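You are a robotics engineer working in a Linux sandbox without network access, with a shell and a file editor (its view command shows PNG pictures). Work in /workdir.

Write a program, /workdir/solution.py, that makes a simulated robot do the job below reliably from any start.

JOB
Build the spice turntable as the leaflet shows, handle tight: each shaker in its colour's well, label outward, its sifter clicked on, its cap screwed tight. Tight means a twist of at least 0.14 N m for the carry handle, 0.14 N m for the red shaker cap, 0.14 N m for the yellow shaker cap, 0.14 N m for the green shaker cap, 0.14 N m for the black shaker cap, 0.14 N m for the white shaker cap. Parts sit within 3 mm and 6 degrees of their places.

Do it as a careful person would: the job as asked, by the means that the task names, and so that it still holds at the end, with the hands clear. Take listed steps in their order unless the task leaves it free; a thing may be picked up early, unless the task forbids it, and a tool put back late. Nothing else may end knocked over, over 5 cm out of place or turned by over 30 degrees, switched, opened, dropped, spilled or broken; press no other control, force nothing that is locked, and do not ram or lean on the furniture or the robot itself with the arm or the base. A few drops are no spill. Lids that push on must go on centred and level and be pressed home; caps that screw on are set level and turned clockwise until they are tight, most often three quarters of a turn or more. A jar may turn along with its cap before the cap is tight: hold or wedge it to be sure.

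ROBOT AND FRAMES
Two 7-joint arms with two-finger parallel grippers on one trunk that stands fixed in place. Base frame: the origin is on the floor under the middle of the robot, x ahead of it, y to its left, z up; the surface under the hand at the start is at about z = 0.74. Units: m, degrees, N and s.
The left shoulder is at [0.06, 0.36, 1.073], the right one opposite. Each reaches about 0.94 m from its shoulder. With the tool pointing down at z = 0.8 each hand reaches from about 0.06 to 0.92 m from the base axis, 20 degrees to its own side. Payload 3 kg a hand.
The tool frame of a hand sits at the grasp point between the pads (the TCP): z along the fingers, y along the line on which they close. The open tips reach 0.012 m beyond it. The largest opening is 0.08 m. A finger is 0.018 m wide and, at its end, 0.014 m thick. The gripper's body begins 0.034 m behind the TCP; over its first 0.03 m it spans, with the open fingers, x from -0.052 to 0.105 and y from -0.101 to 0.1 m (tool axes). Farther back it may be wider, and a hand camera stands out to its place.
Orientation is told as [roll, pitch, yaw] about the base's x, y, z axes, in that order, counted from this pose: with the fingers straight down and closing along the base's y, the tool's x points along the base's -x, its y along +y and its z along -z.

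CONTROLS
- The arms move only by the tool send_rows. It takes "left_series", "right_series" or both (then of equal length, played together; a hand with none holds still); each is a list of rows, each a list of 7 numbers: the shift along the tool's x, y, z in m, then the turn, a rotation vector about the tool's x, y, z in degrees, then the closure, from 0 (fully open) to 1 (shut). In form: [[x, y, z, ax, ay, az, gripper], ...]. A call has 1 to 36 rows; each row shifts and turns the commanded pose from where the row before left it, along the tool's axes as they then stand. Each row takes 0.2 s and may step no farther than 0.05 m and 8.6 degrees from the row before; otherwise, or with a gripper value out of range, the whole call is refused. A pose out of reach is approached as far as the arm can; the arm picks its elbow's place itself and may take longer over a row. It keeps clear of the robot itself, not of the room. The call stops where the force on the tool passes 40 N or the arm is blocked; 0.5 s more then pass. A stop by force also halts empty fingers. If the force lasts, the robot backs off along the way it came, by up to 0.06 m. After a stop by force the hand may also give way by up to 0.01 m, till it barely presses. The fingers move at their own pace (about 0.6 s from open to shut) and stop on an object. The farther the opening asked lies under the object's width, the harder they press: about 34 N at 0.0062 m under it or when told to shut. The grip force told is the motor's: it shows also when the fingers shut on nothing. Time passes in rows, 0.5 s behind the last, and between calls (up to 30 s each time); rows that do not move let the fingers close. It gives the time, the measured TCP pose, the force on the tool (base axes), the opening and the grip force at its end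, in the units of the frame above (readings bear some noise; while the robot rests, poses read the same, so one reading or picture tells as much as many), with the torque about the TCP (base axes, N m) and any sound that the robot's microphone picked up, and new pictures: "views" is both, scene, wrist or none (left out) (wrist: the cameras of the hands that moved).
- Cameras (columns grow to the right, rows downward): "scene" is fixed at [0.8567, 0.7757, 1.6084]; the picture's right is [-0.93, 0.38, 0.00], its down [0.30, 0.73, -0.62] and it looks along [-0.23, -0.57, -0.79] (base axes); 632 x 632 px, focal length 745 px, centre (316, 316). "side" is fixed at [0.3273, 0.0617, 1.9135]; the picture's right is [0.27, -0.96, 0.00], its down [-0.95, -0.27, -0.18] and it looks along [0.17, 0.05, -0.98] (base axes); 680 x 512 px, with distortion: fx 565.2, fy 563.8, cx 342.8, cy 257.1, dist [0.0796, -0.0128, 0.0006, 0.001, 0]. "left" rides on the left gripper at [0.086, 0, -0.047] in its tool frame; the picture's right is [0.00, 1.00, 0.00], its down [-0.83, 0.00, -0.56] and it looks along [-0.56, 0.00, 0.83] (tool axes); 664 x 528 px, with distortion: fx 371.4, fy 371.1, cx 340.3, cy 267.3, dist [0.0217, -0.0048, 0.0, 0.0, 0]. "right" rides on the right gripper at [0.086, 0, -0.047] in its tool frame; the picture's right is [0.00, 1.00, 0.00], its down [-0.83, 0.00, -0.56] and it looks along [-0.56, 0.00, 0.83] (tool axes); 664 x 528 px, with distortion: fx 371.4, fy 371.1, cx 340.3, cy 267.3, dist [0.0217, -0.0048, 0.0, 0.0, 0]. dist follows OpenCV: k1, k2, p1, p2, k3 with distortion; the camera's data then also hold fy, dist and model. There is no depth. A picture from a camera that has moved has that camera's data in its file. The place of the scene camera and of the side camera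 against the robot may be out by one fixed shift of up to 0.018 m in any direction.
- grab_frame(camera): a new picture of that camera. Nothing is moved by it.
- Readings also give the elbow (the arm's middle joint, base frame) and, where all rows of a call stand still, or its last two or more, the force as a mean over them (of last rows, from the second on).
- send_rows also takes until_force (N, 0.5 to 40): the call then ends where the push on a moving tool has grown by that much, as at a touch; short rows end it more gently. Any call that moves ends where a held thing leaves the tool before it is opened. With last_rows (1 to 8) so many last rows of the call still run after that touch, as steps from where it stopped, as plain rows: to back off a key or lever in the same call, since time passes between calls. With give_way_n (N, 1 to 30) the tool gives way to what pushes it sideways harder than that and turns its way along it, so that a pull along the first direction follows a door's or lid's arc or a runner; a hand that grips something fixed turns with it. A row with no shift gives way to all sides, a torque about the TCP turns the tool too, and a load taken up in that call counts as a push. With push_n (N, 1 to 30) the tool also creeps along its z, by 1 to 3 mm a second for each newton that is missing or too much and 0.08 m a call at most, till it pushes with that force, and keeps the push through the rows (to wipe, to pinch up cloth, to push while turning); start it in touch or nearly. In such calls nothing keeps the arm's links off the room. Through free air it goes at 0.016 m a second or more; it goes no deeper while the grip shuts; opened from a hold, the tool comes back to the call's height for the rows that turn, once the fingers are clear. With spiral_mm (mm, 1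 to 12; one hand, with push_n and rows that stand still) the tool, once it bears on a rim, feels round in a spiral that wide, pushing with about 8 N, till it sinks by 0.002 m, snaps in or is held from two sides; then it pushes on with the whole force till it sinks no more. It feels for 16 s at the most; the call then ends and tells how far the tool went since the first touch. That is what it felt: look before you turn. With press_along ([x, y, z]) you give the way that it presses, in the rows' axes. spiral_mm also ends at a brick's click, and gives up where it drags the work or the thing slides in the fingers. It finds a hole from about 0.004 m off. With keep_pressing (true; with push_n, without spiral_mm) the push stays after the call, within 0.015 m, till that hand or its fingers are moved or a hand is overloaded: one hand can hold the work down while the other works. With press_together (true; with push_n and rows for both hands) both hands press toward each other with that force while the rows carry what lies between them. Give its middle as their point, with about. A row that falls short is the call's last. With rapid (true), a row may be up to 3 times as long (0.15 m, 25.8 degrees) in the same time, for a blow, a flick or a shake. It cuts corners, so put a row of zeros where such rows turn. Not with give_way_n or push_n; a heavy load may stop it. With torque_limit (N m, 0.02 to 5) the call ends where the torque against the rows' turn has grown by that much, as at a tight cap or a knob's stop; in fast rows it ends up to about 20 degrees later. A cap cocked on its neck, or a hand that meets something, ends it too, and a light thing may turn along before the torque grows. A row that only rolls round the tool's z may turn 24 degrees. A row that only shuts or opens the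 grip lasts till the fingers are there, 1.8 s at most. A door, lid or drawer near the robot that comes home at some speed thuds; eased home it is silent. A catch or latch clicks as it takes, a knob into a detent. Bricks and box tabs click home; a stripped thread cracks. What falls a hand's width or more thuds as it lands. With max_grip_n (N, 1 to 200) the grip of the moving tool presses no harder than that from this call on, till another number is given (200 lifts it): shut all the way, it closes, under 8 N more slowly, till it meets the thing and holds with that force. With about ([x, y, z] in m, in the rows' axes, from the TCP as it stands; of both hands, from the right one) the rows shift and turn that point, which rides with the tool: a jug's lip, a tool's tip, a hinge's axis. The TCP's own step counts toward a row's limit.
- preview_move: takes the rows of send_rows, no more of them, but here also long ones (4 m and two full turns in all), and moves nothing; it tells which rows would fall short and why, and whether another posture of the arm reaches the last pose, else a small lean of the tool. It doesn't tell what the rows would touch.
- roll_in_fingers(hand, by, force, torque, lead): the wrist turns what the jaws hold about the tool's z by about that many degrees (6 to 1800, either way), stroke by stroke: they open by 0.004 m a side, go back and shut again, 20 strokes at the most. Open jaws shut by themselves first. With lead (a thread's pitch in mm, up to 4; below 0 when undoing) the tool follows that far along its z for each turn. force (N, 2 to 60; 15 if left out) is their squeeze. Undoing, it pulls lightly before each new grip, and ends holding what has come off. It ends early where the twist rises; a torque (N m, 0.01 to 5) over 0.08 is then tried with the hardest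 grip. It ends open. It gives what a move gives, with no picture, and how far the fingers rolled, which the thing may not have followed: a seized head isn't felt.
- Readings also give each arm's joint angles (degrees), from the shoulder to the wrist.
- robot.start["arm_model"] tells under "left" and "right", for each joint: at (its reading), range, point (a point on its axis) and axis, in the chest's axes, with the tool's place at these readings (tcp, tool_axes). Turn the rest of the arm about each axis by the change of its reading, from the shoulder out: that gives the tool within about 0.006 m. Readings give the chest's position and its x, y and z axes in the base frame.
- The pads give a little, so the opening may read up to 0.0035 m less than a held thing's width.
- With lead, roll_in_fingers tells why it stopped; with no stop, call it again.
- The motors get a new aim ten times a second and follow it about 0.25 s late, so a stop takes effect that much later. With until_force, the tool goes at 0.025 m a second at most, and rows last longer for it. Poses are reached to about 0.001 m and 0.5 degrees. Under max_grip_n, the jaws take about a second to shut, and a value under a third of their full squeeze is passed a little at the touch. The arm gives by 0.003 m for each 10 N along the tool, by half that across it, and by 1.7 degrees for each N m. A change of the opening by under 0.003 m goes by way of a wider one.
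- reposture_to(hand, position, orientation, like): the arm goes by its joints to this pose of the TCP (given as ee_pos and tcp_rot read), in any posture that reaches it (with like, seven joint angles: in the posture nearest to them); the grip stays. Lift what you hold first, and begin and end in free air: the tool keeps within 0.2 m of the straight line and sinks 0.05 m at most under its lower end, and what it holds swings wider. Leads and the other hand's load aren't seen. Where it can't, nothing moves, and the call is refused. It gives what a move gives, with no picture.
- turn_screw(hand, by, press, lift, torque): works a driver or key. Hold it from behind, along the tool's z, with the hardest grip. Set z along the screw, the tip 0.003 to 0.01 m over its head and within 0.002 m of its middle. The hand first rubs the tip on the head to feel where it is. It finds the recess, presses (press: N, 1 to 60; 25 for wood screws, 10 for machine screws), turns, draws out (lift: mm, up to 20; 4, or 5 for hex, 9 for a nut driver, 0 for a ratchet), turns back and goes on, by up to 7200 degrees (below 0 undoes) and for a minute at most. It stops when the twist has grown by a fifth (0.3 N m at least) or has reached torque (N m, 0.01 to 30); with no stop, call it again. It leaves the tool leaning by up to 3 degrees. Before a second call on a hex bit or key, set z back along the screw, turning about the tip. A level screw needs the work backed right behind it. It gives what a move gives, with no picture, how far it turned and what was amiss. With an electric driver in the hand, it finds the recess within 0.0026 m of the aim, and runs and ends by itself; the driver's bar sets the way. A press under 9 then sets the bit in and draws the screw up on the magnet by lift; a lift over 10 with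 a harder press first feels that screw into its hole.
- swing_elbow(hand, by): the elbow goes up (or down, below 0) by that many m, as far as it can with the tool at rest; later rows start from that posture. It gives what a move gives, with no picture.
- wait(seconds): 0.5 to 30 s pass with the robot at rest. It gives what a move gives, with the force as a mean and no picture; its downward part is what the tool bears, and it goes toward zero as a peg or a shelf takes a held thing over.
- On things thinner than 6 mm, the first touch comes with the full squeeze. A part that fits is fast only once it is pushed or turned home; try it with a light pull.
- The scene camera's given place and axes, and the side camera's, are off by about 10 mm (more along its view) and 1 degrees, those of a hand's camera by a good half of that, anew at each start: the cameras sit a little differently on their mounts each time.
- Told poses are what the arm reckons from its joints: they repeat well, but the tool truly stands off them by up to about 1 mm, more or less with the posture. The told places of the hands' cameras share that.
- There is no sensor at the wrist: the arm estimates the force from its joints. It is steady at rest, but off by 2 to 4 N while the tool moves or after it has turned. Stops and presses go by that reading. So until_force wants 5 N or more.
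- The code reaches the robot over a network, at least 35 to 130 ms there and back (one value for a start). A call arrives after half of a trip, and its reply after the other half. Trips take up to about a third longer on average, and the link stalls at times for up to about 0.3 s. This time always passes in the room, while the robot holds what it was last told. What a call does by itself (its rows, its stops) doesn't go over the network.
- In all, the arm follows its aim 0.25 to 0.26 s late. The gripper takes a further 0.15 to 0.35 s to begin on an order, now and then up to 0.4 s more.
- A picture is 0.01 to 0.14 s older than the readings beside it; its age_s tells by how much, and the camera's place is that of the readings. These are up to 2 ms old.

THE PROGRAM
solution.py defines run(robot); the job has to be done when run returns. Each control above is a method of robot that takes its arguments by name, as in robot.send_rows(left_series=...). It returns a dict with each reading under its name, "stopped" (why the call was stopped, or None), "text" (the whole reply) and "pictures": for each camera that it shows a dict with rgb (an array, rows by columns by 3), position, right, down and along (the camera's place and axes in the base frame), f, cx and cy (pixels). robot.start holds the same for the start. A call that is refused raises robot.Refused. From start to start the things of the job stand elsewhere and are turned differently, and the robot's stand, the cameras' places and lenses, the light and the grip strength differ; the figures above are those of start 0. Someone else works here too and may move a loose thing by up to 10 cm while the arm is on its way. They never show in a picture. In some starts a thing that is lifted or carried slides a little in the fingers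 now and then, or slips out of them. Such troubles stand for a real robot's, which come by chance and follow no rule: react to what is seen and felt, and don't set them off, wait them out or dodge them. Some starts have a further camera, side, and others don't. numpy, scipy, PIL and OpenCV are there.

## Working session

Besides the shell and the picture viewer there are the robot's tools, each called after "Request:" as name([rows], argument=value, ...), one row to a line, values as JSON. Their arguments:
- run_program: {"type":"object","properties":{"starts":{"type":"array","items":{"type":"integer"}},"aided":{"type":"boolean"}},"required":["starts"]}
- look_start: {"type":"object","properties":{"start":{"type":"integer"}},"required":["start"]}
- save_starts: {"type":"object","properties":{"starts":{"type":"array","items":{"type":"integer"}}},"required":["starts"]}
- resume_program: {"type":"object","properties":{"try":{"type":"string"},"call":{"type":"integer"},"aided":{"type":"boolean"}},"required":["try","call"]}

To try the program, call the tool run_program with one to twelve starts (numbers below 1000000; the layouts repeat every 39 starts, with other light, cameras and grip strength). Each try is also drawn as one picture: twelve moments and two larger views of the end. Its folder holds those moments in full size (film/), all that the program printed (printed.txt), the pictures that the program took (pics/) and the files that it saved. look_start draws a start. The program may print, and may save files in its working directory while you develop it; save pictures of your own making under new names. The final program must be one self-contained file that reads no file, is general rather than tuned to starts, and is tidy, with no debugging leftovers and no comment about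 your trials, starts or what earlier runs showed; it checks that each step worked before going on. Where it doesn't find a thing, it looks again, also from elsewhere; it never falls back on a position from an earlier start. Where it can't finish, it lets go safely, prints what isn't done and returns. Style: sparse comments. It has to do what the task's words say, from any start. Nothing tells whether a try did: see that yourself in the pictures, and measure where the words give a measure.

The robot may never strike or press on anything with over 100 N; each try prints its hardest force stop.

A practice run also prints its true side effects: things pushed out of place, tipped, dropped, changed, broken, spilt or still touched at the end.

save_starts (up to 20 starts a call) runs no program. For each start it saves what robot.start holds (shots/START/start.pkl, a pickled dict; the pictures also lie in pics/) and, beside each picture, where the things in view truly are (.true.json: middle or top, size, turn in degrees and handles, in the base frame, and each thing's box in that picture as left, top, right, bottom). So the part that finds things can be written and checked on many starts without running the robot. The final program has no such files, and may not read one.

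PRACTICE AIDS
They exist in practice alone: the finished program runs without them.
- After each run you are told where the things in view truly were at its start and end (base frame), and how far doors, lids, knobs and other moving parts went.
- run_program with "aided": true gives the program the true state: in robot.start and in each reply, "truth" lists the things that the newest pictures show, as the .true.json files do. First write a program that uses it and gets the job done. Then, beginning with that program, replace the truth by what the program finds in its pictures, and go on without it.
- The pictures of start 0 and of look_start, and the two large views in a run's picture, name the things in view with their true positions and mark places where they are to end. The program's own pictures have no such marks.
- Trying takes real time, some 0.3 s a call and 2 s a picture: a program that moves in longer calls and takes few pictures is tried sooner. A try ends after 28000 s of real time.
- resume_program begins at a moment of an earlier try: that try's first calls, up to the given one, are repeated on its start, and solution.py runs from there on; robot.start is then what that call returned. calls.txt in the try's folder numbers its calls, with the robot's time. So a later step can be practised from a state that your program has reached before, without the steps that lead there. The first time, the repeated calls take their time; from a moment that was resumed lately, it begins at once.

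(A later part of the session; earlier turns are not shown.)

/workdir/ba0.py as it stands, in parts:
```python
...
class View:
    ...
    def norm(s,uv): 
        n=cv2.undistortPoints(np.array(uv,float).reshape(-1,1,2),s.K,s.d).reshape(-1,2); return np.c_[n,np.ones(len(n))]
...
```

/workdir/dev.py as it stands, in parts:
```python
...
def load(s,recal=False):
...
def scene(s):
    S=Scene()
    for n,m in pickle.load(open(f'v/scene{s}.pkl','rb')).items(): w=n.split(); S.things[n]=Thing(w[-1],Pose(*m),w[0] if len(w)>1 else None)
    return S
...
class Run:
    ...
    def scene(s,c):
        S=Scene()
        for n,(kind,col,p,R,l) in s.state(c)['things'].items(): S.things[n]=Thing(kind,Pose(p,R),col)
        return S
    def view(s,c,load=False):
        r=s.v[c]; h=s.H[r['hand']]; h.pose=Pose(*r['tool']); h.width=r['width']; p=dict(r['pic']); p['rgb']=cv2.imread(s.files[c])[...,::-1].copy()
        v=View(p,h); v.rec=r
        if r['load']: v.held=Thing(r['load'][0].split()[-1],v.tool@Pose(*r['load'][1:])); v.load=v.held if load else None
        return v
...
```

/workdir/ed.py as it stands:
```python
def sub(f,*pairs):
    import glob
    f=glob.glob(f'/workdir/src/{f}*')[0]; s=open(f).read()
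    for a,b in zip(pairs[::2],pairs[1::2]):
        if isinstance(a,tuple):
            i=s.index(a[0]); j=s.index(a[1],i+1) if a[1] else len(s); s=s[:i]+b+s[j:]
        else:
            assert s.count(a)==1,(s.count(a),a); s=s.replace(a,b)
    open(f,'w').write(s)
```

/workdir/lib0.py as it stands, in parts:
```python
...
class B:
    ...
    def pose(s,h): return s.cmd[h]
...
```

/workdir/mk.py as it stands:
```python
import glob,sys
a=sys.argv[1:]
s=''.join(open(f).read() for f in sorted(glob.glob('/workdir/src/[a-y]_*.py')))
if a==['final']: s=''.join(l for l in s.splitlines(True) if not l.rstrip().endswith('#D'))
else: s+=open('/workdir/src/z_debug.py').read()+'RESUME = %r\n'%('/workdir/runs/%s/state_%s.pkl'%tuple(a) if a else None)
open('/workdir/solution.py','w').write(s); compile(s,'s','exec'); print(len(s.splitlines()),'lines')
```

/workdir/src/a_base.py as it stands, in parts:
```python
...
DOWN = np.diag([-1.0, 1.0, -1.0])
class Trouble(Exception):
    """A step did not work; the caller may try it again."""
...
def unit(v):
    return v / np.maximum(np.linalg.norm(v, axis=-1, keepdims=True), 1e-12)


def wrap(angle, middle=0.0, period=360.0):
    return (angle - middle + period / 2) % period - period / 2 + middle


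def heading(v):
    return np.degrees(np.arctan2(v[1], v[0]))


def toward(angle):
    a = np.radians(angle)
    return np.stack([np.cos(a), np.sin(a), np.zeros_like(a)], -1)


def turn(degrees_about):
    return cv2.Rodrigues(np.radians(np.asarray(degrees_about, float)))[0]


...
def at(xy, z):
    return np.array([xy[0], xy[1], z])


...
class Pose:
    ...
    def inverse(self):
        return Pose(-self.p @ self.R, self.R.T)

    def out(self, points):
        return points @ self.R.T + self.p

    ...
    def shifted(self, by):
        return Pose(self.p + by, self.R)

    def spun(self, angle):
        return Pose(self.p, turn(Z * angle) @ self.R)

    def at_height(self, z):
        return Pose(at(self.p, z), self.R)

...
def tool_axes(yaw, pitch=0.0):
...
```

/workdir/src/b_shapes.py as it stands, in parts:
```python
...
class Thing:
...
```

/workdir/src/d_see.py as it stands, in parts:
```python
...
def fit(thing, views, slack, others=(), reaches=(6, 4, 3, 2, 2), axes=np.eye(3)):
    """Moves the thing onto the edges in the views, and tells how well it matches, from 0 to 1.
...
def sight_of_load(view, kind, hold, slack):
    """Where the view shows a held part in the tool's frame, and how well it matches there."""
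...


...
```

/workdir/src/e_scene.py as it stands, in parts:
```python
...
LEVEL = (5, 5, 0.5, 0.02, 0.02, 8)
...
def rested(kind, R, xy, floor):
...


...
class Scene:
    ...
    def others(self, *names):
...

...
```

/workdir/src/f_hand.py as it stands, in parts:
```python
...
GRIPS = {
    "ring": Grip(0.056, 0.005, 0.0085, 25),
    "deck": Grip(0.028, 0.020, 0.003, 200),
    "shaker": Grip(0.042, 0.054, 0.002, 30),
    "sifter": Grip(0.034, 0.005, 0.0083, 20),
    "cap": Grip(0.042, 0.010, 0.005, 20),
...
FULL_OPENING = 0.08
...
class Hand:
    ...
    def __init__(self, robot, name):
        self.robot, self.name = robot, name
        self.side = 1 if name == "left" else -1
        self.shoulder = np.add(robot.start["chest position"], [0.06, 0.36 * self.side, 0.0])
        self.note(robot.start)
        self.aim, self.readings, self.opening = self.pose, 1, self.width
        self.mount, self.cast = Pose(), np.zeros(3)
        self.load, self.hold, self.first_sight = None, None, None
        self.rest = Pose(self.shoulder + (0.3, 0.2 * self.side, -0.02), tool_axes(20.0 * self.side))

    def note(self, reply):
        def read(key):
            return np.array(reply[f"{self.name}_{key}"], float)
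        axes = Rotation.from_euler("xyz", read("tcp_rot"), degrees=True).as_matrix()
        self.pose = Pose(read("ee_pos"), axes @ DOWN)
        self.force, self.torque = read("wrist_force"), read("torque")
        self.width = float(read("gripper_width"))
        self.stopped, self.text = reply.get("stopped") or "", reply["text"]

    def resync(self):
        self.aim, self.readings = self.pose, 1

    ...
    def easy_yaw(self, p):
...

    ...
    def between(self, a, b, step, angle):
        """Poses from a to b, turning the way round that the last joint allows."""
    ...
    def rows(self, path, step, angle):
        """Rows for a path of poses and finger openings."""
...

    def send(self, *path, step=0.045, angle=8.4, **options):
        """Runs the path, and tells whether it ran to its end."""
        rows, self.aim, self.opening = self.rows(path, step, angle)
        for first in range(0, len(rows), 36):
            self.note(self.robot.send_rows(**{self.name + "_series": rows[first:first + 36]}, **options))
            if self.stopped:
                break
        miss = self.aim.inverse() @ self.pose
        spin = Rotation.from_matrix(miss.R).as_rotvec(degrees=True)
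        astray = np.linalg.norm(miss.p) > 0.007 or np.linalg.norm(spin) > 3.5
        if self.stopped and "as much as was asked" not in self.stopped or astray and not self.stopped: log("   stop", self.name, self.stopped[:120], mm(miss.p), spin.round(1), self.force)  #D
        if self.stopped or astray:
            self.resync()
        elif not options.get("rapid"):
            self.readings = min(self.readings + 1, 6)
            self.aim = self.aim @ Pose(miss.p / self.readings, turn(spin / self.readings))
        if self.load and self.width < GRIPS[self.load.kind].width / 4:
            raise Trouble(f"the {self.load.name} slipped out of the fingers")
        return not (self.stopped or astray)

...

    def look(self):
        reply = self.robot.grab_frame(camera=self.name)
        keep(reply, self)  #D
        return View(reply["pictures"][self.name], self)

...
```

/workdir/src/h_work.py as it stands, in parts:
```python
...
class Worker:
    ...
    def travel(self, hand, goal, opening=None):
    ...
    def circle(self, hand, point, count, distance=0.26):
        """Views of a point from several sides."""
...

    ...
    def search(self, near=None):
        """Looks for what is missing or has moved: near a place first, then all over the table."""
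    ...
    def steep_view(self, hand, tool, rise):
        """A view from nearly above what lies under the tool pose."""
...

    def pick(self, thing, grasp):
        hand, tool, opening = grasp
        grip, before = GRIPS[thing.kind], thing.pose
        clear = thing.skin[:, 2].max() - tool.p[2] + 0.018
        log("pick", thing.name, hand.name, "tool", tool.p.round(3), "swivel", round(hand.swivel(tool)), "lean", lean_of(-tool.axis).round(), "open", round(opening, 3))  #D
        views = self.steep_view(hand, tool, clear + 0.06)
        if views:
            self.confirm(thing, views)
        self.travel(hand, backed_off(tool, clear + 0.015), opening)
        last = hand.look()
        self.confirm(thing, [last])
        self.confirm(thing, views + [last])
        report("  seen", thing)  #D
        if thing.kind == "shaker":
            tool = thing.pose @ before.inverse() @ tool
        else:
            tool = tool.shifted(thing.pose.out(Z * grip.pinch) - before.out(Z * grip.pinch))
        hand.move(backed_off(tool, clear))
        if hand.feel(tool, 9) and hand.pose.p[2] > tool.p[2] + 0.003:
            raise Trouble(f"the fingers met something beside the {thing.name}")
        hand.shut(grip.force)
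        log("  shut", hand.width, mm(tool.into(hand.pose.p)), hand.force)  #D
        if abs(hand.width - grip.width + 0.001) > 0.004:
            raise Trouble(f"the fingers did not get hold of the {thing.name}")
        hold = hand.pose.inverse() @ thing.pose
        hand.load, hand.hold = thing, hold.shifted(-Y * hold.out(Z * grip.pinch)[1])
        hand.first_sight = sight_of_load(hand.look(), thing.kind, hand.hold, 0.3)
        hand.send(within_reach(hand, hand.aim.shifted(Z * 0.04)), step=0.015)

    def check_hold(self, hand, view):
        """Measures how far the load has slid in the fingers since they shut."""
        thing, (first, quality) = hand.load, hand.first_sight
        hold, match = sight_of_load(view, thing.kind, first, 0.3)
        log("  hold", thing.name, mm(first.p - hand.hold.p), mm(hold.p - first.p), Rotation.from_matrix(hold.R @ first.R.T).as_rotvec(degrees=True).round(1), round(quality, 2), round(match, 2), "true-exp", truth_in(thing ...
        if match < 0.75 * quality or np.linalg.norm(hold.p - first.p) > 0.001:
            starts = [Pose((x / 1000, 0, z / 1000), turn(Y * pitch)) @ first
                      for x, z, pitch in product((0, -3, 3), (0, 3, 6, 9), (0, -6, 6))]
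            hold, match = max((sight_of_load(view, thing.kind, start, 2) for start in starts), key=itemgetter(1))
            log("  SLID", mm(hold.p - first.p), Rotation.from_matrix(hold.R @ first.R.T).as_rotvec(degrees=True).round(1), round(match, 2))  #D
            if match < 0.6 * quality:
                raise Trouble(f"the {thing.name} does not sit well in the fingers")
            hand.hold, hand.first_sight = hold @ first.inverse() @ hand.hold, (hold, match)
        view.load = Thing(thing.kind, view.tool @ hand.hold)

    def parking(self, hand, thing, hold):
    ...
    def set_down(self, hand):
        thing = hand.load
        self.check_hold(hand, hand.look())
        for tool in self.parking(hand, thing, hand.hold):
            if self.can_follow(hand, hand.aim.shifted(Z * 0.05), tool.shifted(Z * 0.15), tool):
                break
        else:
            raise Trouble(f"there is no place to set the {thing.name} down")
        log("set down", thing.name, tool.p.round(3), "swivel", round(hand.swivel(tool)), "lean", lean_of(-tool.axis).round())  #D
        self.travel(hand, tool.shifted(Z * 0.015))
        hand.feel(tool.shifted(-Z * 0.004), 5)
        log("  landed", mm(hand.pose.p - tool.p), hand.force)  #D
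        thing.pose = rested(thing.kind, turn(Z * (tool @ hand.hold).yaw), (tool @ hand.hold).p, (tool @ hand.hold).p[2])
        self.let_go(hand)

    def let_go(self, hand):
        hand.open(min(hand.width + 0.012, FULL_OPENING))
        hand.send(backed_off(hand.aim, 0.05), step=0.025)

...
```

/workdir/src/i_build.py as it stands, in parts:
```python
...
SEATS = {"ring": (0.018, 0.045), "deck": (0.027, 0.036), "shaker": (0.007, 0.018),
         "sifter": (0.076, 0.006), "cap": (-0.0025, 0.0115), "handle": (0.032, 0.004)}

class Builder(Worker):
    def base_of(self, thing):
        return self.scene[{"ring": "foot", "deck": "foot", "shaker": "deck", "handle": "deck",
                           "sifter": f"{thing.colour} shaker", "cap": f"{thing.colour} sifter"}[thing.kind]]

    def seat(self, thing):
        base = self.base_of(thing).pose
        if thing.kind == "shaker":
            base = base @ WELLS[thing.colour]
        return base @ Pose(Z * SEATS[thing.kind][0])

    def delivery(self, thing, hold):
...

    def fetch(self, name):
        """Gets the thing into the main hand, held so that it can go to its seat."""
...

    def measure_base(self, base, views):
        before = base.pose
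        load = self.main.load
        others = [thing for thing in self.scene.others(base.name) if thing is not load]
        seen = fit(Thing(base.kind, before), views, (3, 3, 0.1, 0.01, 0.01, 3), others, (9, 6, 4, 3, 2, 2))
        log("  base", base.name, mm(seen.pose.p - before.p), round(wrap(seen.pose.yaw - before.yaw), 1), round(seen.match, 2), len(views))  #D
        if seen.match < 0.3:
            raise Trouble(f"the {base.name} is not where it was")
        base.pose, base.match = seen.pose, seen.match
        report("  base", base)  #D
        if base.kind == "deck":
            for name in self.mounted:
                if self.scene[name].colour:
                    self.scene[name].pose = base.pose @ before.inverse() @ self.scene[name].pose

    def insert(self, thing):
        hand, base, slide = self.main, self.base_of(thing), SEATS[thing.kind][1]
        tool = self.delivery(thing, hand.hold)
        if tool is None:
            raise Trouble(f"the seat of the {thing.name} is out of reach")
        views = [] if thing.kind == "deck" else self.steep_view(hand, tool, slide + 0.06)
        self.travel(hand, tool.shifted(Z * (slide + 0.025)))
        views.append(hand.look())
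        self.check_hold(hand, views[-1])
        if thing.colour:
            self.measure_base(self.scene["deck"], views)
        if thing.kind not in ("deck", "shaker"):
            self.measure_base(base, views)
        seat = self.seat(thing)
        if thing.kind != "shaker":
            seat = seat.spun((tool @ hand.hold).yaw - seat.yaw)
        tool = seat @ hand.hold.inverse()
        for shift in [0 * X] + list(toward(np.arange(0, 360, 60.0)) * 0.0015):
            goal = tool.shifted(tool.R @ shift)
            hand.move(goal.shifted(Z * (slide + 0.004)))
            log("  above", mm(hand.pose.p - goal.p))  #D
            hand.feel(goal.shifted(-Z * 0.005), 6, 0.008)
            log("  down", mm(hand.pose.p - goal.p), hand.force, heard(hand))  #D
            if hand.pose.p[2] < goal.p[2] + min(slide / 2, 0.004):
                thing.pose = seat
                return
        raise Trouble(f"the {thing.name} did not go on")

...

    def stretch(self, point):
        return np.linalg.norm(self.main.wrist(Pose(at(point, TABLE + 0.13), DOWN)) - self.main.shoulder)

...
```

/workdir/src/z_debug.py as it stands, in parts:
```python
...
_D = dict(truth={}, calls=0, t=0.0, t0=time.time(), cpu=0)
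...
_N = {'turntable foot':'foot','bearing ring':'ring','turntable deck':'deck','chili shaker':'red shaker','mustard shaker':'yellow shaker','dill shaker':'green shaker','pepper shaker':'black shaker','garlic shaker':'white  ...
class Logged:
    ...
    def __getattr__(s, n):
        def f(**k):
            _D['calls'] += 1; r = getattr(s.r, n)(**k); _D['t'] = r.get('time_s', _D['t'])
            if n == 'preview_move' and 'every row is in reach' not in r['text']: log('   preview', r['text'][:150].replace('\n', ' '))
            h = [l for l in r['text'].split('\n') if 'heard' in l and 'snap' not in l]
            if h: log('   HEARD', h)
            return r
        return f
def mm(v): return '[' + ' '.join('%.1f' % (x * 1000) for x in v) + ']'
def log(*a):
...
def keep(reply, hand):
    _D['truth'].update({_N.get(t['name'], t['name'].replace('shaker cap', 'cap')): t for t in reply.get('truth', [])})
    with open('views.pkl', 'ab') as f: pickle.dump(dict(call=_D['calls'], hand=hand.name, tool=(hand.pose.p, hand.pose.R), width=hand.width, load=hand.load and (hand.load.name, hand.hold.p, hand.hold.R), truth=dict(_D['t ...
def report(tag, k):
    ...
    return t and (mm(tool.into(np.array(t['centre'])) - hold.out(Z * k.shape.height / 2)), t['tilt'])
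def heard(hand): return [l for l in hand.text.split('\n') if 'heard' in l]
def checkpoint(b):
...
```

```bash
cd /workdir && python3 - <<'E'
from ed import sub
sub('f_',
 ('        self.stopped, self.text =','    def resync('),'''        self.stopped = reply.get("stopped") or ""
        self.snapped |= any("heard" in line and "snap" in line for line in reply["text"].splitlines())

''',
 '        self.note(robot.start)\n','        self.snapped = False\n        self.note(robot.start)\n',
 ('    def send(','    def look('),'''    def send(self, *path, step=0.045, angle=8.4, free=False, **options):
        """Runs the path, and tells whether it ran to its end."""
        rows, self.aim, self.opening = self.rows(path, step, angle)
        for first in range(0, len(rows), 36):
            self.note(self.robot.send_rows(**{self.name + "_series": rows[first:first + 36]}, **options))
            if self.stopped:
                break
        miss = self.aim.inverse() @ self.pose
        spin = Rotation.from_matrix(miss.R).as_rotvec(degrees=True)
        astray = np.linalg.norm(miss.p) > 0.007 or np.linalg.norm(spin) > 3.5
        if self.stopped and "as much as was asked" not in self.stopped or not self.stopped and (astray or free and np.linalg.norm(miss.p) > 0.0016): log("   stop", self.name, self.stopped[:120], mm(miss.p), spin.round(1), self.force)  #D
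        if self.stopped or astray or free and np.linalg.norm(miss.p) > 0.002:
            self.resync()
        elif free:
            self.readings = min(self.readings + 1, 5)
            self.aim = self.aim @ Pose(miss.p / self.readings, turn(spin / self.readings))
        if self.load and self.width < GRIPS[self.load.kind].width / 4:
            raise Trouble(f"the {self.load.name} slipped out of the fingers")
        return not (self.stopped or astray)

    def move(self, *path):
        pace = {} if self.load else {"step": 0.07, "angle": 18, "rapid": True}
        if not self.send(*path, path[-1], free=True, **pace):
            raise Trouble(f"the {self.name} hand did not get where it should")

    def feel(self, goal, force, slow=0.004):
        """Moves toward the goal, over the last stretch slowly, and tells whether something was met."""
        way = self.aim.p - goal.p
        near = goal.shifted(unit(way) * min(slow, np.linalg.norm(way)))
        self.send(near, *self.between(near, goal, 0.0015, 8), step=0.005, until_force=force)
        return bool(self.stopped)

    def press(self, depth):
        """Presses down against the arm's give, and tells the height at which the tool was held up, if it was."""
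        self.send(self.aim.shifted(-Z * depth), step=0.0015)
        height, given = self.pose.p[2], self.pose.p[2] - self.aim.p[2]
        log("   press", round(given * 1000, 1), self.force, self.snapped)  #D
        if given < 0.001:
            return None
        self.send(self.aim.at_height(height - 0.0003))
        return height

    def land(self, goal):
        """Lowers the load toward the goal, and tells how far above it the load came to rest."""
        while self.aim.p[2] > goal.p[2] - 0.004:
            self.feel(goal.shifted(-Z * 0.004), 6, 0.007)
            height = self.press(0.0025)
            if height is not None:
                return height - goal.p[2]
        return self.pose.p[2] - goal.p[2]

    def twist(self):
        first = self.torque[2]
        self.note(self.robot.wait(seconds=0.6))
        return (first + self.torque[2]) / 2

    def shut(self, force):
        self.send(0.0, max_grip_n=force)
        self.readings = 1

    def open(self, opening):
        self.load = None
        self.send(opening)
        self.resync()

''')
sub('h_',
 '''        hand.first_sight = sight_of_load(hand.look(), thing.kind, hand.hold, 0.3)
''','''        hand.first_sight, hand.snapped = sight_of_load(hand.look(), thing.kind, hand.hold, 0.3), False
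''',
 '''        view.load = Thing(thing.kind, view.tool @ hand.hold)
''','''        if thing.kind != "shaker":
            hand.hold = hold
        view.load = Thing(thing.kind, view.tool @ hand.hold)
''',
 ('        hand.feel(tool.shifted(-Z * 0.004), 5)','        thing.pose = rested('),'''        high = hand.land(tool)
        log("  landed", round(high * 1000, 1))  #D
''')
sub('i_',
 ('    def insert(','    def stretch('),'''    def aim_at_seat(self, thing):
        """Measures the held part and its seat, and returns the tool's pose with the part seated."""
        hand, base, slide = self.main, self.base_of(thing), SEATS[thing.kind][1]
        tool = self.delivery(thing, hand.hold)
        if tool is None:
            raise Trouble(f"the seat of the {thing.name} is out of reach")
        views = [] if thing.kind == "deck" else self.steep_view(hand, tool, slide + 0.06)
        self.travel(hand, tool.shifted(Z * (slide + 0.025)))
        views.append(hand.look())
        self.check_hold(hand, views[-1])
        if thing.colour:
            self.measure_base(self.scene["deck"], views)
        if thing.kind not in ("deck", "shaker"):
            self.measure_base(base, views)
        seat = self.seat(thing)
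        if thing.kind != "shaker":
            seat = seat.spun((tool @ hand.hold).yaw - seat.yaw)
        return seat @ hand.hold.inverse()

    def insert(self, thing):
        hand, slide = self.main, SEATS[thing.kind][1]
        for shifts in ([0 * X], [0 * X, *toward(np.arange(6) * 60.0) * 0.0017]):
            tool = self.aim_at_seat(thing)
            for shift in shifts:
                goal = tool.shifted(shift)
                hand.move(goal.shifted(Z * (slide + 0.004)))
                log("  above", mm(hand.pose.p - goal.p))  #D
                high = hand.land(goal)
                log("  down", round(high * 1000, 1), mm(hand.pose.p - goal.p))  #D
                if abs(high) < 0.0045 and self.fasten(thing):
                    thing.pose = goal @ hand.hold
                    return
                hand.move(hand.aim.at_height(goal.p[2] + slide + 0.004))
        raise Trouble(f"the {thing.name} did not go on")

    def fasten(self, thing):
        """Clicks a sifter on or starts the handle on its thread, and tells whether the part took hold."""
        hand = self.main
        if thing.kind == "sifter":
            for depth in (0.004, 0.006):
                if not hand.snapped:
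                    hand.press(depth)
            return hand.snapped
        if thing.kind == "handle":
            self.stroke(thing.kind, 170)
            start = hand.aim
            hand.send(start.shifted(Z * 0.003), step=0.0015)
            held_back = hand.aim.p[2] - hand.pose.p[2]
            log("  pull", round(held_back * 1000, 1), hand.force)  #D
            hand.send(start)
            log("  pull", hand.force)  #D
            return True
        return True

    def stroke(self, kind, angle, pace=8.4):
        """Turns the held part clockwise down its thread, and tells by how much."""
        hand = self.main
        start, part = hand.pose, hand.aim @ hand.hold
        turns = np.linspace(0, angle, int(angle / pace) + 2)[1:37]
        hand.send(*(part.spun(-by).shifted(-Z * THREADS[kind].lead * by / 360) @ hand.hold.inverse() for by in turns),
                  angle=8.5, torque_limit=0.2, max_grip_n=200)
        return hand.swivel(start) - hand.swivel(hand.pose)

    def screw(self, thing):
        """Turns the part until it has borne the twist twice running."""
        hand, grip, thread = self.main, GRIPS[thing.kind], THREADS[thing.kind]
        centre = at((hand.pose @ hand.hold).out(Z * grip.pinch), thing.pose.p[2] + grip.pinch + grip.depth - 0.003)
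        turned = firm = 0
        for _ in range(40):
            by = self.stroke(thing.kind, 25 if firm else max(hand.swivel(hand.aim) + 135, 10), 4 if firm else thread.pace)
            stopped = hand.stopped  #D
            wound = hand.twist()
            hand.open(grip.width + 0.014)
            twist = wound - hand.twist()
            turned, firm = turned + by, firm + 1 if twist > TIGHT else 0
            log("  stroke %.0f total %.0f twist %.2f" % (by, turned, twist), bool(stopped), mm(hand.pose.p - centre), truth_of(thing))  #D
            if firm == 2:
                thing.pose = thing.pose.shifted(-Z * thread.depth)
                return
            if turned > thread.most:
                break
            swivel = hand.swivel(hand.aim) if hand.swivel(hand.aim) > -100 else -70 if firm else 135
            hand.move(Pose(centre, tool_axes(hand.easy_yaw(centre) + swivel)))
            hand.shut(200)
            if abs(hand.width - grip.width + 0.001) > 0.003:
                raise Trouble(f"the fingers lost the {thing.name}")
            hand.hold = Pose(R=DOWN)
        raise Trouble(f"the {thing.name} did not get tight")

    def install(self, name):
        hand = self.main
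        self.fetch(name)
        thing = hand.load
        self.insert(thing)
        self.mounted.append(name)
        if thing.kind in THREADS:
            self.screw(thing)
        self.let_go(hand)
        views = [hand.look()]
        seen = fit(Thing(thing.kind, thing.pose, thing.colour), views, LEVEL, self.scene.others(name))
        report(f"  placed {mm(seen.pose.p - thing.pose.p)}", seen)  #D
        if thing.kind == "deck":
            self.measure_base(thing, self.circle(hand, thing.middle, 2))

''',
'''

class Builder(''','''Thread = namedtuple("Thread", "lead depth most pace")
THREADS = {"cap": Thread(0.003, 0.005, 1500, 6.0), "handle": Thread(0.001, 0.004, 3200, 7.6)}
TIGHT = 0.2


class Builder(''')
sub('z_','def heard(','''def truth_of(k):
    T = _D['truth']; t = T.get(k.name); s = T.get(f'{k.colour} shaker')
    return t and (t['centre'], t['yaw'], t['tilt'], s and s['yaw'], T['deck']['yaw']) or ''
def heard(''',
"            if h: log('   HEARD', h)\n","            if h: log('   HEARD', h)\n            _D['truth'].update({_N.get(t['name'], t['name'].replace('shaker cap', 'cap')): t for t in r.get('truth', [])})\n",
"    _D['truth'].update({_N.get(t['name'], t['name'].replace('shaker cap', 'cap')): t for t in reply.get('truth', [])})\n","")
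sub('h_','''        hand.open(min(hand.width + 0.012, FULL_OPENING))
''','''        if not hand.opening:
            hand.open(min(hand.width + 0.012, FULL_OPENING))
''')
E
python3 mk.py 018_start11 494; python3 - <<'E'
import json,glob,numpy as np
for s in range(20):
    for f in glob.glob(f'/workdir/shots/{s}/pics/*scene*.true.json')+glob.glob(f'/workdir/shots/{s}/*scene*.true.json'):
        T=json.load(open(f)); T=T if isinstance(T,list) else T['things']
        c=[t['centre'] for t in T if t['name']=='turntable foot']
        if c: print(s,c[0][:2],round(np.hypot(c[0][0]-.06,c[0][1]-.36),3),len(T),end='; ')
E
```

```text
1532 lines
0 [0.69, 0.12] 0.674 16; 1 [0.69, 0.07] 0.694 16; 2 [0.658, 0.157] 0.632 16; 3 [0.69, 0.22] 0.645 16; 4 [0.74, 0.22] 0.694 16; 5 [0.69, 0.12] 0.674 16; 6 [0.69, 0.27] 0.636 16; 7 [0.69, 0.17] 0.658 16; 8 [0.69, 0.22] 0.645 16; 9 [0.74, 0.27] 0.686 16; 10 [0.734, 0.044] 0.744 16; 11 [0.69, 0.17] 0.658 16; 12 [0.74, 0.12] 0.721 16; 13 [0.69, 0.17] 0.658 16; 14 [0.79, 0.12] 0.768 16; 15 [0.79, 0.22] 0.743 16; 16 [0.69, 0.22] 0.645 16; 17 [0.74, 0.12] 0.721 16; 18 [0.69, 0.07] 0.694 16; 19 [0.74, 0.17] 0.706 16; 
```

Request:
resume_program(try="018_start11", call=494, aided=true)

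```text
start 11: the program crashed; ended at 824 s after 195 calls; force stops 0; side effects: none; picture: runs/022_start11/film.png
truly, at the start (base frame, m): turntable foot middle [0.69, 0.17, 0.784], turned -90.0 degrees; bearing ring middle [0.74, 0.305, 0.756], turned -90.0 degrees; turntable deck middle [0.618, 0.476, 0.766], turned 121.0 degrees; chili shaker middle [0.574, 0.085, 0.793], turned 88.0 degrees; mustard shaker middle [0.454, 0.284, 0.781], turned 83.0 degrees; dill shaker middle [0.629, -0.015, 0.793], turned -12.0 degrees; pepper shaker middle [0.552, 0.181, 0.793], turned -76.0 degrees; garlic shaker middle [0.742, -0.018, 0.793], turned 70.0 degrees; red sifter middle [0.655, -0.215, 0.754], turned 92.0 degrees; red shaker cap middle [0.743, -0.27, 0.75], turned 165.0 degrees; yellow sifter middle [0.607, -0.094, 0.756], turned 46.0 degrees; yellow shaker cap middle [0.454, 0.032, 0.75], turned -89.0 degrees; green sifter middle [0.579, -0.254, 0.744], turned 173.0 degrees; green shaker cap middle [0.559, -0.002, 0.762], turned 97.0 degrees; black sifter middle [0.894, -0.099, 0.744], turned 30.0 degrees; black shaker cap middle [0.477, -0.182, 0.757], turned -122.0 degrees
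truly, at the end (base frame, m): turntable foot middle [0.69, 0.17, 0.784], turned -90.0 degrees; turntable deck middle [0.691, 0.17, 0.793], turned 84.0 degrees; chili shaker middle [0.753, 0.164, 0.827], turned 84.0 degrees; mustard shaker middle [0.715, 0.226, 0.827], turned 157.0 degrees; dill shaker middle [0.648, 0.215, 0.83], turned -132.0 degrees; pepper shaker middle [0.636, 0.138, 0.827], turned -60.0 degrees; garlic shaker middle [0.704, 0.11, 0.827], turned 12.0 degrees; red sifter middle [0.753, 0.164, 0.867], turned -85.0 degrees; red shaker cap middle [0.743, -0.27, 0.75], turned 165.0 degrees; yellow sifter middle [0.715, 0.226, 0.867], turned 80.0 degrees; yellow shaker cap middle [0.454, 0.032, 0.75], turned -89.0 degrees; green sifter middle [0.652, 0.22, 0.869], turned -109.0 degrees; green shaker cap middle [0.652, 0.22, 0.867], turned 41.0 degrees; black sifter middle [0.636, 0.138, 0.867], turned -14.0 degrees; black shaker cap middle [0.476, -0.182, 0.757], turned -122.0 degrees; white sifter middle [0.704, 0.11, 0.867], turned 59.0 degrees
Traceback (most recent call last):
  File "solution.py", line 1483, in run
    builder.build()
    ~~~~~~~~~~~~~^^
  File "solution.py", line 1475, in build
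    if not self.attempt(lambda: self.install(name)):
           ~~~~~~~~~~~~^^^^^^^^^^^^^^^^^^^^^^^^^^^^
  File "solution.py", line 1442, in attempt
    step()
    ~~~~^^
  File "solution.py", line 1475, in <lambda>
    if not self.attempt(lambda: self.install(name)):
                                ~~~~~~~~~~~~^^^^^^
  File "solution.py", line 1376, in install
    self.fetch(name)
    ~~~~~~~~~~^^^^^^
  File "solution.py", line 1257, in fetch
    thing = self.scene[name]
            ~~~~~~~~~~^^^^^^
  File "solution.py", line 563, in __getitem__
    return self.things[name]
           ~~~~~~~~~~~^^^^^^
KeyError: 'green cap'
```

```bash
cd /workdir && grep -v -e confirm -e "base deck" -e seen -e shut runs/022_start11/log.txt | cut -c1-170 | tr -s ' ' | tr -d ',' | cut -d' ' -f1,3- | head -150
```

```text
494 checkpoint
494 pick green cap left tool [ 0.558 -0.002 0.767] swivel 6 lean [ 0. -0. 0.] open 0.058
507 hold green cap [-0.2 0.3 -0.6] [-0.3 0.3 -0.6] [0. 0.1 0. ] 0.88 0.86 true-exp ('[-1.9 -0.3 -0.3]' 0)
507 base green sifter [-0.6 -0.3 -0.0] 0.0 0.86 2
507 base green sifter [0.632 0.194 0.867] tilt 0 match 0.86 err [-1.5 0.0 0.3] tilt 0 dyaw -0
508 above [0.6 0.0 15.1]
510 press 5.8 [-1.2 1. 11.1] False
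511 down -0.7 [-0.0 0.0 0.0]
515 stroke 215 total 215 twist 0.15 False [0.7 1.2 0.3] ([0.632 0.194 0.867] 23.0 0 -113.0 104.0)
516 stop left [-0.3 -0.5 1.9] [ 0.2 -0. -0.1] [-2.7 1. -3.5]
521 stroke 48 total 263 twist -0.01 False [-0.1 0.0 -2.1] ([0.632 0.194 0.867] -24.0 0 -115.0 103.0)
524 stop left stopped in row 2 (left hand): the torque grew by the amount asked; the commanded pose is now the measured one [0.1 -0.4 -1.2] [ 0.6 -0.4 150.9] [0.
527 stroke 2 total 265 twist -0.07 True [-0.3 0.4 -1.3] ([0.632 0.194 0.867] -26.0 0 -112.0 103.0)
533 stroke 214 total 480 twist 0.02 False [0.2 -0.2 -1.8] ([0.632 0.194 0.865] 119.0 0 -115.0 103.0)
534 stop left [0.1 -1.0 2.1] [ 0.2 -0.1 0. ] [-2.9 -2.4 -4.3]
539 stroke 54 total 533 twist 0.22 False [-0.3 0.4 -2.7] ([0.633 0.195 0.864] 67.0 0 -117.0 102.0)
542 stop left stopped in row 3 (left hand): the torque grew by the amount asked; the commanded pose is now the measured one [0.8 -0.6 -0.0] [ -0.1 -0. -21.1] [1.
545 stroke 4 total 537 twist 0.01 True [0.8 0.9 -0.3] ([0.634 0.196 0.864] 63.0 0 -117.0 100.0)
548 stop left stopped in row 3 (left hand): the torque grew by the amount asked; the commanded pose is now the measured one [0.3 -1.3 -1.2] [ -0. 0.3 -57.3] [-1
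551 stroke 4 total 541 twist 0.06 True [0.5 1.3 0.5] ([0.634 0.197 0.864] 59.0 0 -117.0 99.0)
554 stop left stopped in row 3 (left hand): the torque grew by the amount asked; the commanded pose is now the measured one [-0.2 -2.1 -0.8] [ 0.1 0.3 -53.2] [-
557 stroke 4 total 545 twist 0.08 True [0.3 1.9 0.6] ([0.635 0.199 0.864] 55.0 0 -118.0 97.0)
560 stop left stopped in row 4 (left hand): the torque grew by the amount asked; the commanded pose is now the measured one [-0.3 -3.3 -0.9] [ 0.6 -0.1 -44.1] [ 
563 stroke 10 total 554 twist 0.10 True [0.3 2.3 0.6] ([0.638 0.202 0.864] 47.0 0 -123.0 94.0)
566 stop left stopped in row 3 (left hand): the torque grew by the amount asked; the commanded pose is now the measured one [-0.7 -1.3 -0.4] [ 0.4 -0.3 -40.6] [-
569 stroke 3 total 558 twist 0.08 True [-0.6 1.8 -0.2] ([0.639 0.203 0.864] 47.0 0 -123.0 93.0)
572 stop left stopped in row 3 (left hand): the torque grew by the amount asked; the commanded pose is now the measured one [-0.5 -3.9 -0.7] [ 0.6 -0.3 -34.7] [-
575 stroke 6 total 564 twist -0.01 True [0.8 3.7 0.3] ([0.64 0.206 0.864] 42.0 0 -128.0 90.0)
578 stop left stopped in row 3 (left hand): the torque grew by the amount asked; the commanded pose is now the measured one [2.4 -1.4 -2.3] [ 0. 0. 154.4] [1.
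581 stroke 6 total 570 twist 0.04 True [0.9 2.1 0.7] ([0.632 0.194 0.864] 57.0 0 -113.0 103.0)
584 stop left stopped in row 3 (left hand): the torque grew by the amount asked; the commanded pose is now the measured one [3.2 -1.2 -2.0] [ 0.9 0.2 154.9] [ 1
587 stroke 7 total 577 twist 0.01 True [2.1 2.4 0.1] ([0.636 0.2 0.864] 51.0 0 -119.0 97.0)
590 stop left stopped in row 3 (left hand): the torque grew by the amount asked; the commanded pose is now the measured one [2.6 -1.8 -1.6] [ 0.7 -0.3 152.2] [-0
593 stroke 8 total 585 twist 0.08 True [1.2 2.8 -0.1] ([0.639 0.205 0.864] 44.0 0 -126.0 90.0)
596 stop left stopped in row 3 (left hand): the torque grew by the amount asked; the commanded pose is now the measured one [0.4 -1.4 -2.4] [ -0. -0.9 153.2] [-0
599 stroke 7 total 592 twist 0.02 True [-0.6 1.5 0.6] ([0.643 0.209 0.864] 39.0 0 -131.0 85.0)
601 TROUBLE the fingers lost the green cap
603 pick green cap left tool [0.632 0.194 0.875] swivel 38 lean [-0. -0. 0.] open 0.058
613 review ['green cap']
651 review ['green cap']
688 stop left [1.5 1.2 -0.0] [ 0. -0.1 -0. ] [ 1.3 -1.6 1.1]
689 review ['green cap']
689 TROUBLE the green cap has moved
```

```bash
cd /workdir && python3 - <<'E'
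from ed import sub
sub('f_','''        self.send(opening)
        self.resync()
''','''        self.send(opening)
        self.readings = 1
''')
sub('i_',
 ('    def measure_base(','    def aim_at_seat('),'''    def carry_along(self, base, pose):
        """Notes a new pose for a fitted part, and for all that sits on it."""
        for name in self.mounted:
            thing = self.scene[name]
            if self.base_of(thing) is base:
                self.carry_along(thing, pose @ base.pose.inverse() @ thing.pose)
        base.pose = pose

    def measure_base(self, base, views):
        others = [thing for thing in self.scene.others(base.name) if thing is not self.main.load]
        seen = fit(Thing(base.kind, base.pose), views, (3, 3, 0.1, 0.01, 0.01, 3), others, (9, 6, 4, 3, 2, 2))
        log("  base", base.name, mm(seen.pose.p - base.pose.p), round(wrap(seen.pose.yaw - base.pose.yaw), 1), round(seen.match, 2), len(views))  #D
        if seen.match < 0.3:
            raise Trouble(f"the {base.name} is not where it was")
        self.carry_along(base, seen.pose)
        report("  true", base)  #D

''',
 ('        if thing.kind == "handle":\n','    def stretch('),'''        if thing.kind == "handle":
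            self.stroke(thing.kind)
            start = hand.aim
            log("  pull", hand.force, mm(hand.pose.p - start.p))  #D
            hand.send(start.shifted(Z * 0.003), step=0.0015)
            log("  pull", hand.force, mm(hand.pose.p - start.p))  #D
            hand.send(start)
            log("  pull", hand.force, mm(hand.pose.p - start.p))  #D
        return True

    def stroke(self, kind):
        """Turns the held part down its thread, step by step, and tells whether the twist rose."""
        hand, thread = self.main, THREADS[kind]
        twists, step = [hand.torque[2]], 8.0
        while hand.swivel(hand.aim) - step > -145:
            part = (hand.aim @ hand.hold).spun(-step).shifted(-Z * thread.lead * step / 360)
            if not hand.send(part @ hand.hold.inverse(), max_grip_n=200):
                raise Trouble(f"the {kind} could not be turned")
            rise = hand.torque[2] - np.median(twists[-4:])
            twists.append(hand.torque[2])
            if rise > TIGHT + 0.07:
                log("   tw", *twists[-12:])  #D
                return True
            step = 6.0 if rise > 0.1 else thread.step
        log("   tw", *twists[-12:])  #D
        return False

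    def follow(self, thing):
        """Measures a fitted part from where the hand is; a cap shows how far the deck has turned."""
        view, deck = self.main.look(), self.scene["deck"]
        starts = [deck.pose.spun(angle) @ deck.pose.inverse() @ thing.pose for angle in (0, -3, 3, -6, -9)]
        seen = max((fit(Thing(thing.kind, start.shifted(-Z * down), thing.colour), [view], (2, 2, 2, 0.02, 0.02, 0.02))
                    for start in starts for down in (0, 0.003)), key=attrgetter("match"))
        report(f"  follow {mm(seen.pose.p - thing.pose.p)}", seen)  #D
        if seen.match < 0.4:
            raise Trouble(f"the {thing.name} is not where it was put")
        if thing.colour:
            angle = wrap(heading(seen.pose.p - deck.pose.p) - heading(thing.pose.p - deck.pose.p))
            self.carry_along(deck, deck.pose.spun(angle))
        thing.pose = seen.pose

    def screw(self, thing):
        """Turns the part until the twist rises, and falls again as the fingers let go."""
        hand, grip = self.main, GRIPS[thing.kind]
        for _ in range(THREADS[thing.kind].strokes):
            if hand.opening:
                pinch = thing.pose.out(Z * (grip.pinch + grip.depth))
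                tool = Pose(pinch, tool_axes(hand.easy_yaw(pinch) + 135))
                if np.linalg.norm(hand.pose.p - pinch) > 0.015:
                    self.travel(hand, tool.shifted(Z * 0.04), grip.width + 0.014)
                    if hand.feel(tool, 9):
                        raise Trouble(f"the fingers met something beside the {thing.name}")
                hand.move(Pose(pinch, hand.aim.R), tool)
                hand.shut(200)
                if abs(hand.width - grip.width + 0.001) > 0.003:
                    raise Trouble(f"the fingers lost the {thing.name}")
                hand.hold = Pose(R=DOWN)
            rose = self.stroke(thing.kind)
            wound = hand.twist()
            hand.open(grip.width + 0.014)
            twist = wound - hand.twist()
            log("  stroke to %.0f twist %.2f" % (hand.swivel(hand.pose), twist), rose, truth_of(thing))  #D
            self.follow(thing)
            if rose and twist > TIGHT:
                self.let_go(hand)
                return
        raise Trouble(f"the {thing.name} did not get tight")

    def install(self, name):
        hand = self.main
        if name not in self.mounted:
            self.fetch(name)
            self.insert(hand.load)
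            self.mounted.append(name)
        thing = self.scene[name]
        if thing.kind in THREADS:
            return self.screw(thing)
        self.let_go(hand)
        views = [hand.look()]
        seen = fit(Thing(thing.kind, thing.pose, thing.colour), views, LEVEL, self.scene.others(name))
        report(f"  placed {mm(seen.pose.p - thing.pose.p)}", seen)  #D
        if thing.kind == "deck":
            self.measure_base(thing, self.circle(hand, thing.middle, 2))

''',
('Thread = ','TIGHT'),'''Thread = namedtuple("Thread", "lead step strokes")
THREADS = {"cap": Thread(0.003, 15.0, 7), "handle": Thread(0.001, 25.0, 14)}
''',
'''            thing = self.scene[name]
            skew =''','''            if name not in self.scene.things:
                self.search()
            thing = self.scene[name]
            skew =''')
sub('e_','''        return self.things[name]
''','''        if name not in self.things:
            raise Trouble(f"the {name} is not to be seen")
        return self.things[name]
''')
E
python3 mk.py 018_start11 494; cat > lg.sh <<'E'
#!/bin/bash
# lg.sh run pattern-to-drop
grep -v -E "${2:-NOTHING}" /workdir/runs/$1*/log.txt | cut -c1-${W:-170} | tr -s ' ' | tr -d ",'" | cut -d' ' -f1,3-
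E
chmod +x lg.sh
```

```text
1561 lines
```

Request:
resume_program(try="018_start11", call=494, aided=true)

```text
start 11: the program ran to its end; ended at 704 s after 96 calls; force stops 0; side effects: none; picture: runs/023_start11/film.png
truly, at the start (base frame, m): turntable foot middle [0.69, 0.17, 0.784], turned -90.0 degrees; bearing ring middle [0.74, 0.305, 0.756], turned -90.0 degrees; turntable deck middle [0.618, 0.476, 0.766], turned 121.0 degrees; chili shaker middle [0.574, 0.085, 0.793], turned 88.0 degrees; mustard shaker middle [0.454, 0.284, 0.781], turned 83.0 degrees; dill shaker middle [0.629, -0.015, 0.793], turned -12.0 degrees; pepper shaker middle [0.552, 0.181, 0.793], turned -76.0 degrees; garlic shaker middle [0.742, -0.018, 0.793], turned 70.0 degrees; red sifter middle [0.655, -0.215, 0.754], turned 92.0 degrees; red shaker cap middle [0.743, -0.27, 0.75], turned 165.0 degrees; yellow sifter middle [0.607, -0.094, 0.756], turned 46.0 degrees; yellow shaker cap middle [0.454, 0.032, 0.75], turned -89.0 degrees; green sifter middle [0.579, -0.254, 0.744], turned 173.0 degrees; green shaker cap middle [0.559, -0.002, 0.762], turned 97.0 degrees; black sifter middle [0.894, -0.099, 0.744], turned 30.0 degrees; black shaker cap middle [0.477, -0.182, 0.757], turned -122.0 degrees
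truly, at the end (base frame, m): turntable foot middle [0.69, 0.169, 0.784], turned -90.0 degrees; turntable deck middle [0.689, 0.17, 0.793], turned 85.0 degrees; chili shaker middle [0.752, 0.165, 0.827], turned 85.0 degrees; mustard shaker middle [0.714, 0.226, 0.827], turned 158.0 degrees; dill shaker middle [0.644, 0.211, 0.827], turned -131.0 degrees; pepper shaker middle [0.636, 0.138, 0.827], turned -60.0 degrees; garlic shaker middle [0.704, 0.11, 0.827], turned 13.0 degrees; red sifter middle [0.752, 0.165, 0.867], turned -84.0 degrees; red shaker cap middle [0.743, -0.27, 0.75], turned 165.0 degrees; yellow sifter middle [0.714, 0.226, 0.867], turned 81.0 degrees; yellow shaker cap middle [0.454, 0.032, 0.75], turned -89.0 degrees; green sifter middle [0.644, 0.211, 0.867], turned -109.0 degrees; green shaker cap middle [0.644, 0.211, 0.864], turned 39.0 degrees; black sifter middle [0.636, 0.138, 0.867], turned -13.0 degrees; black shaker cap middle [0.476, -0.182, 0.757], turned -122.0 degrees; white shaker cap middle [0.569, -0.168, 0.762], turned 18.0 degrees
Stopped: the green cap could not be fitted
Not done: ['red cap', 'yellow cap', 'black cap', 'white cap', 'handle']
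sim 703.5 real 239 cpu 2 calls 590
```

```bash
cd /workdir && ./lg.sh 023 "confirm|seen|shut| true |above|checkp" | head -150
```

```text
494 pick green cap left tool [ 0.558 -0.002 0.767] swivel 6 lean [ 0. -0. 0.] open 0.058
507 hold green cap [-0.1 0.1 -0.6] [-0.4 0.7 -0.6] [0. 0.1 0. ] 0.87 0.83 true-exp ([-1.9 -0.8 -0.3] 0)
507 SLID [-0.7 0.8 -0.6] [ 0. 0.5 -0. ] 0.87
507 base deck [-0.2 -1.0 -0.0] 0.9 0.55 2
507 base green sifter [-0.5 -0.2 -0.0] 0.0 0.83 2
510 press 2.2 [-0.3 0.6 7.1] False
511 down -0.1 [0.0 -0.2 0.0]
530 tw 0.21 0.03 0.1 0.19 0.16 0.03 0.09 0.07 -0.01 0.0 0.2 0.0
533 stroke to -141 twist -0.04 False ([0.633 0.195 0.867] -31.0 0 -115.0 102.0)
534 follow [2.0 -0.2 -2.1] green cap [0.633 0.194 0.868] tilt 0 match 0.93 err [0.4 -0.9 1.2] tilt 0 dyaw -0
535 stop left [0.2 0.3 1.9] [-0.3 -0. 0.4] [ 0.9 1.9 -1.5]
556 tw 0.28 0.15 0.17 0.23 0.1 0.03 0.16 0.19 -0.04 0.0 0.17 0.11
559 stroke to -140 twist 0.09 False ([0.634 0.196 0.864] 56.0 0 -118.0 100.0)
560 follow [1.8 1.5 -2.1] green cap [0.635 0.196 0.866] tilt 0 match 0.93 err [1.3 -0.4 2.1] tilt 0 dyaw 0
561 stop left [-1.0 -0.2 2.4] [-0.1 0.2 -0. ] [ 2.7 -0.3 -2.5]
565 tw 0.23 0.46 0.42 0.84
568 stroke to 107 twist 0.80 True ([0.644 0.21 0.864] 38.0 0 -132.0 85.0)
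569 follow [1.6 7.1 2.4] green cap [0.637 0.203 0.868] tilt 0 match 0.38 err [-7.1 -7.3 4.5] tilt 0 dyaw -0
569 TROUBLE the green cap is not where it was put
574 TROUBLE the fingers lost the green cap
580 TROUBLE the fingers lost the green cap
586 TROUBLE the fingers lost the green cap
589 stop left [0.8 -0.9 -1.7] [-0. 0.1 0.1] [ 0.1 1.2 -0.3]
590 END
```

```bash
cd /workdir && python3 - <<'E'
from ed import sub
sub('f_',('    def twist(','    def shut('),'')
sub('i_',
 ('    def stroke(','    def follow('),'''    def twist(self, thing, readings=1):
        """The twist against the hand. As the deck spins freely, a cap's twist also shows as a sideways push."""
        hand, twists = self.main, []
        for again in range(readings):
            if again:
                hand.note(self.robot.wait(seconds=0.6))
            push = np.cross(hand.force, thing.pose.p - self.scene["deck"].pose.p)[2]
            twists += [hand.torque[2], push] if thing.kind == "cap" else [hand.torque[2]]
        return np.mean(twists)

    def stroke(self, thing):
        """Turns the held part down its thread, step by step, and tells whether the twist rose."""
        hand, thread = self.main, THREADS[thing.kind]
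        twists, turned, step, rise = {0: self.twist(thing)}, 0, 8, 0.0
        z0 = hand.pose.p[2]  #D
        while rise < TIGHT + 0.06 and hand.swivel(hand.aim) - step > -145:
            part = (hand.aim @ hand.hold).spun(-step).shifted(-Z * thread.lead * step / 360)
            if not hand.send(part @ hand.hold.inverse(), max_grip_n=200):
                raise Trouble(f"the {thing.name} could not be turned")
            turned += step
            twists[turned] = self.twist(thing)
            earlier = [twist for angle, twist in twists.items() if angle <= max(turned - 25, 0)]
            rise = twists[turned] - np.median(earlier[-4:])
            step = 5 if rise > 0.1 else thread.step if turned > 10 else 8
        log("   tw", *np.round(np.array(list(twists.values())) * 100).astype(int), mm([hand.pose.p[2] - z0, hand.pose.p[2] - hand.aim.p[2]]), hand.force)  #D
        return rise >= TIGHT + 0.06

''','self.stroke(thing.kind)\n            start','self.stroke(thing)\n            start','rose = self.stroke(thing.kind)','rose = self.stroke(thing)',
'wound = hand.twist()','wound = self.twist(thing, 2)','wound - hand.twist()','wound - self.twist(thing, 2)',
'for angle in (0, -3, 3, -6, -9)]','for angle in range(-21, 7, 3)]')
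E
python3 mk.py 018_start11 494
```

```text
1566 lines
```

Request:
resume_program(try="018_start11", call=494, aided=true)

```text
start 11: the program ran to its end; ended at 1219 s after 530 calls; force stops 0; side effects: none; picture: runs/024_start11/film.png
truly, at the start (base frame, m): turntable foot middle [0.69, 0.17, 0.784], turned -90.0 degrees; bearing ring middle [0.74, 0.305, 0.756], turned -90.0 degrees; turntable deck middle [0.618, 0.476, 0.766], turned 121.0 degrees; chili shaker middle [0.574, 0.085, 0.793], turned 88.0 degrees; mustard shaker middle [0.454, 0.284, 0.781], turned 83.0 degrees; dill shaker middle [0.629, -0.015, 0.793], turned -12.0 degrees; pepper shaker middle [0.552, 0.181, 0.793], turned -76.0 degrees; garlic shaker middle [0.742, -0.018, 0.793], turned 70.0 degrees; red sifter middle [0.655, -0.215, 0.754], turned 92.0 degrees; red shaker cap middle [0.743, -0.27, 0.75], turned 165.0 degrees; yellow sifter middle [0.607, -0.094, 0.756], turned 46.0 degrees; yellow shaker cap middle [0.454, 0.032, 0.75], turned -89.0 degrees; green sifter middle [0.579, -0.254, 0.744], turned 173.0 degrees; green shaker cap middle [0.559, -0.002, 0.762], turned 97.0 degrees; black sifter middle [0.894, -0.099, 0.744], turned 30.0 degrees; black shaker cap middle [0.477, -0.182, 0.757], turned -122.0 degrees
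truly, at the end (base frame, m): turntable deck middle [0.691, 0.17, 0.793], turned 68.0 degrees; chili shaker middle [0.748, 0.147, 0.827], turned 66.0 degrees; mustard shaker middle [0.73, 0.218, 0.827], turned 138.0 degrees; dill shaker middle [0.657, 0.223, 0.827], turned -149.0 degrees; pepper shaker middle [0.631, 0.155, 0.827], turned -78.0 degrees; garlic shaker middle [0.687, 0.108, 0.827], turned -5.0 degrees; red shaker cap middle [0.748, 0.147, 0.864], turned 170.0 degrees; yellow shaker cap middle [0.73, 0.218, 0.864], turned 168.0 degrees; green sifter middle [0.657, 0.223, 0.867], turned -127.0 degrees; green shaker cap middle [0.657, 0.223, 0.864], turned 21.0 degrees; black shaker cap middle [0.631, 0.155, 0.864], turned -95.0 degrees; white shaker cap middle [0.687, 0.108, 0.864], turned -38.0 degrees; carry handle middle [0.69, 0.17, 0.864], turned -146.0 degrees
Not done: []
sim 1218.7 real 1427 cpu 10 calls 1024
```

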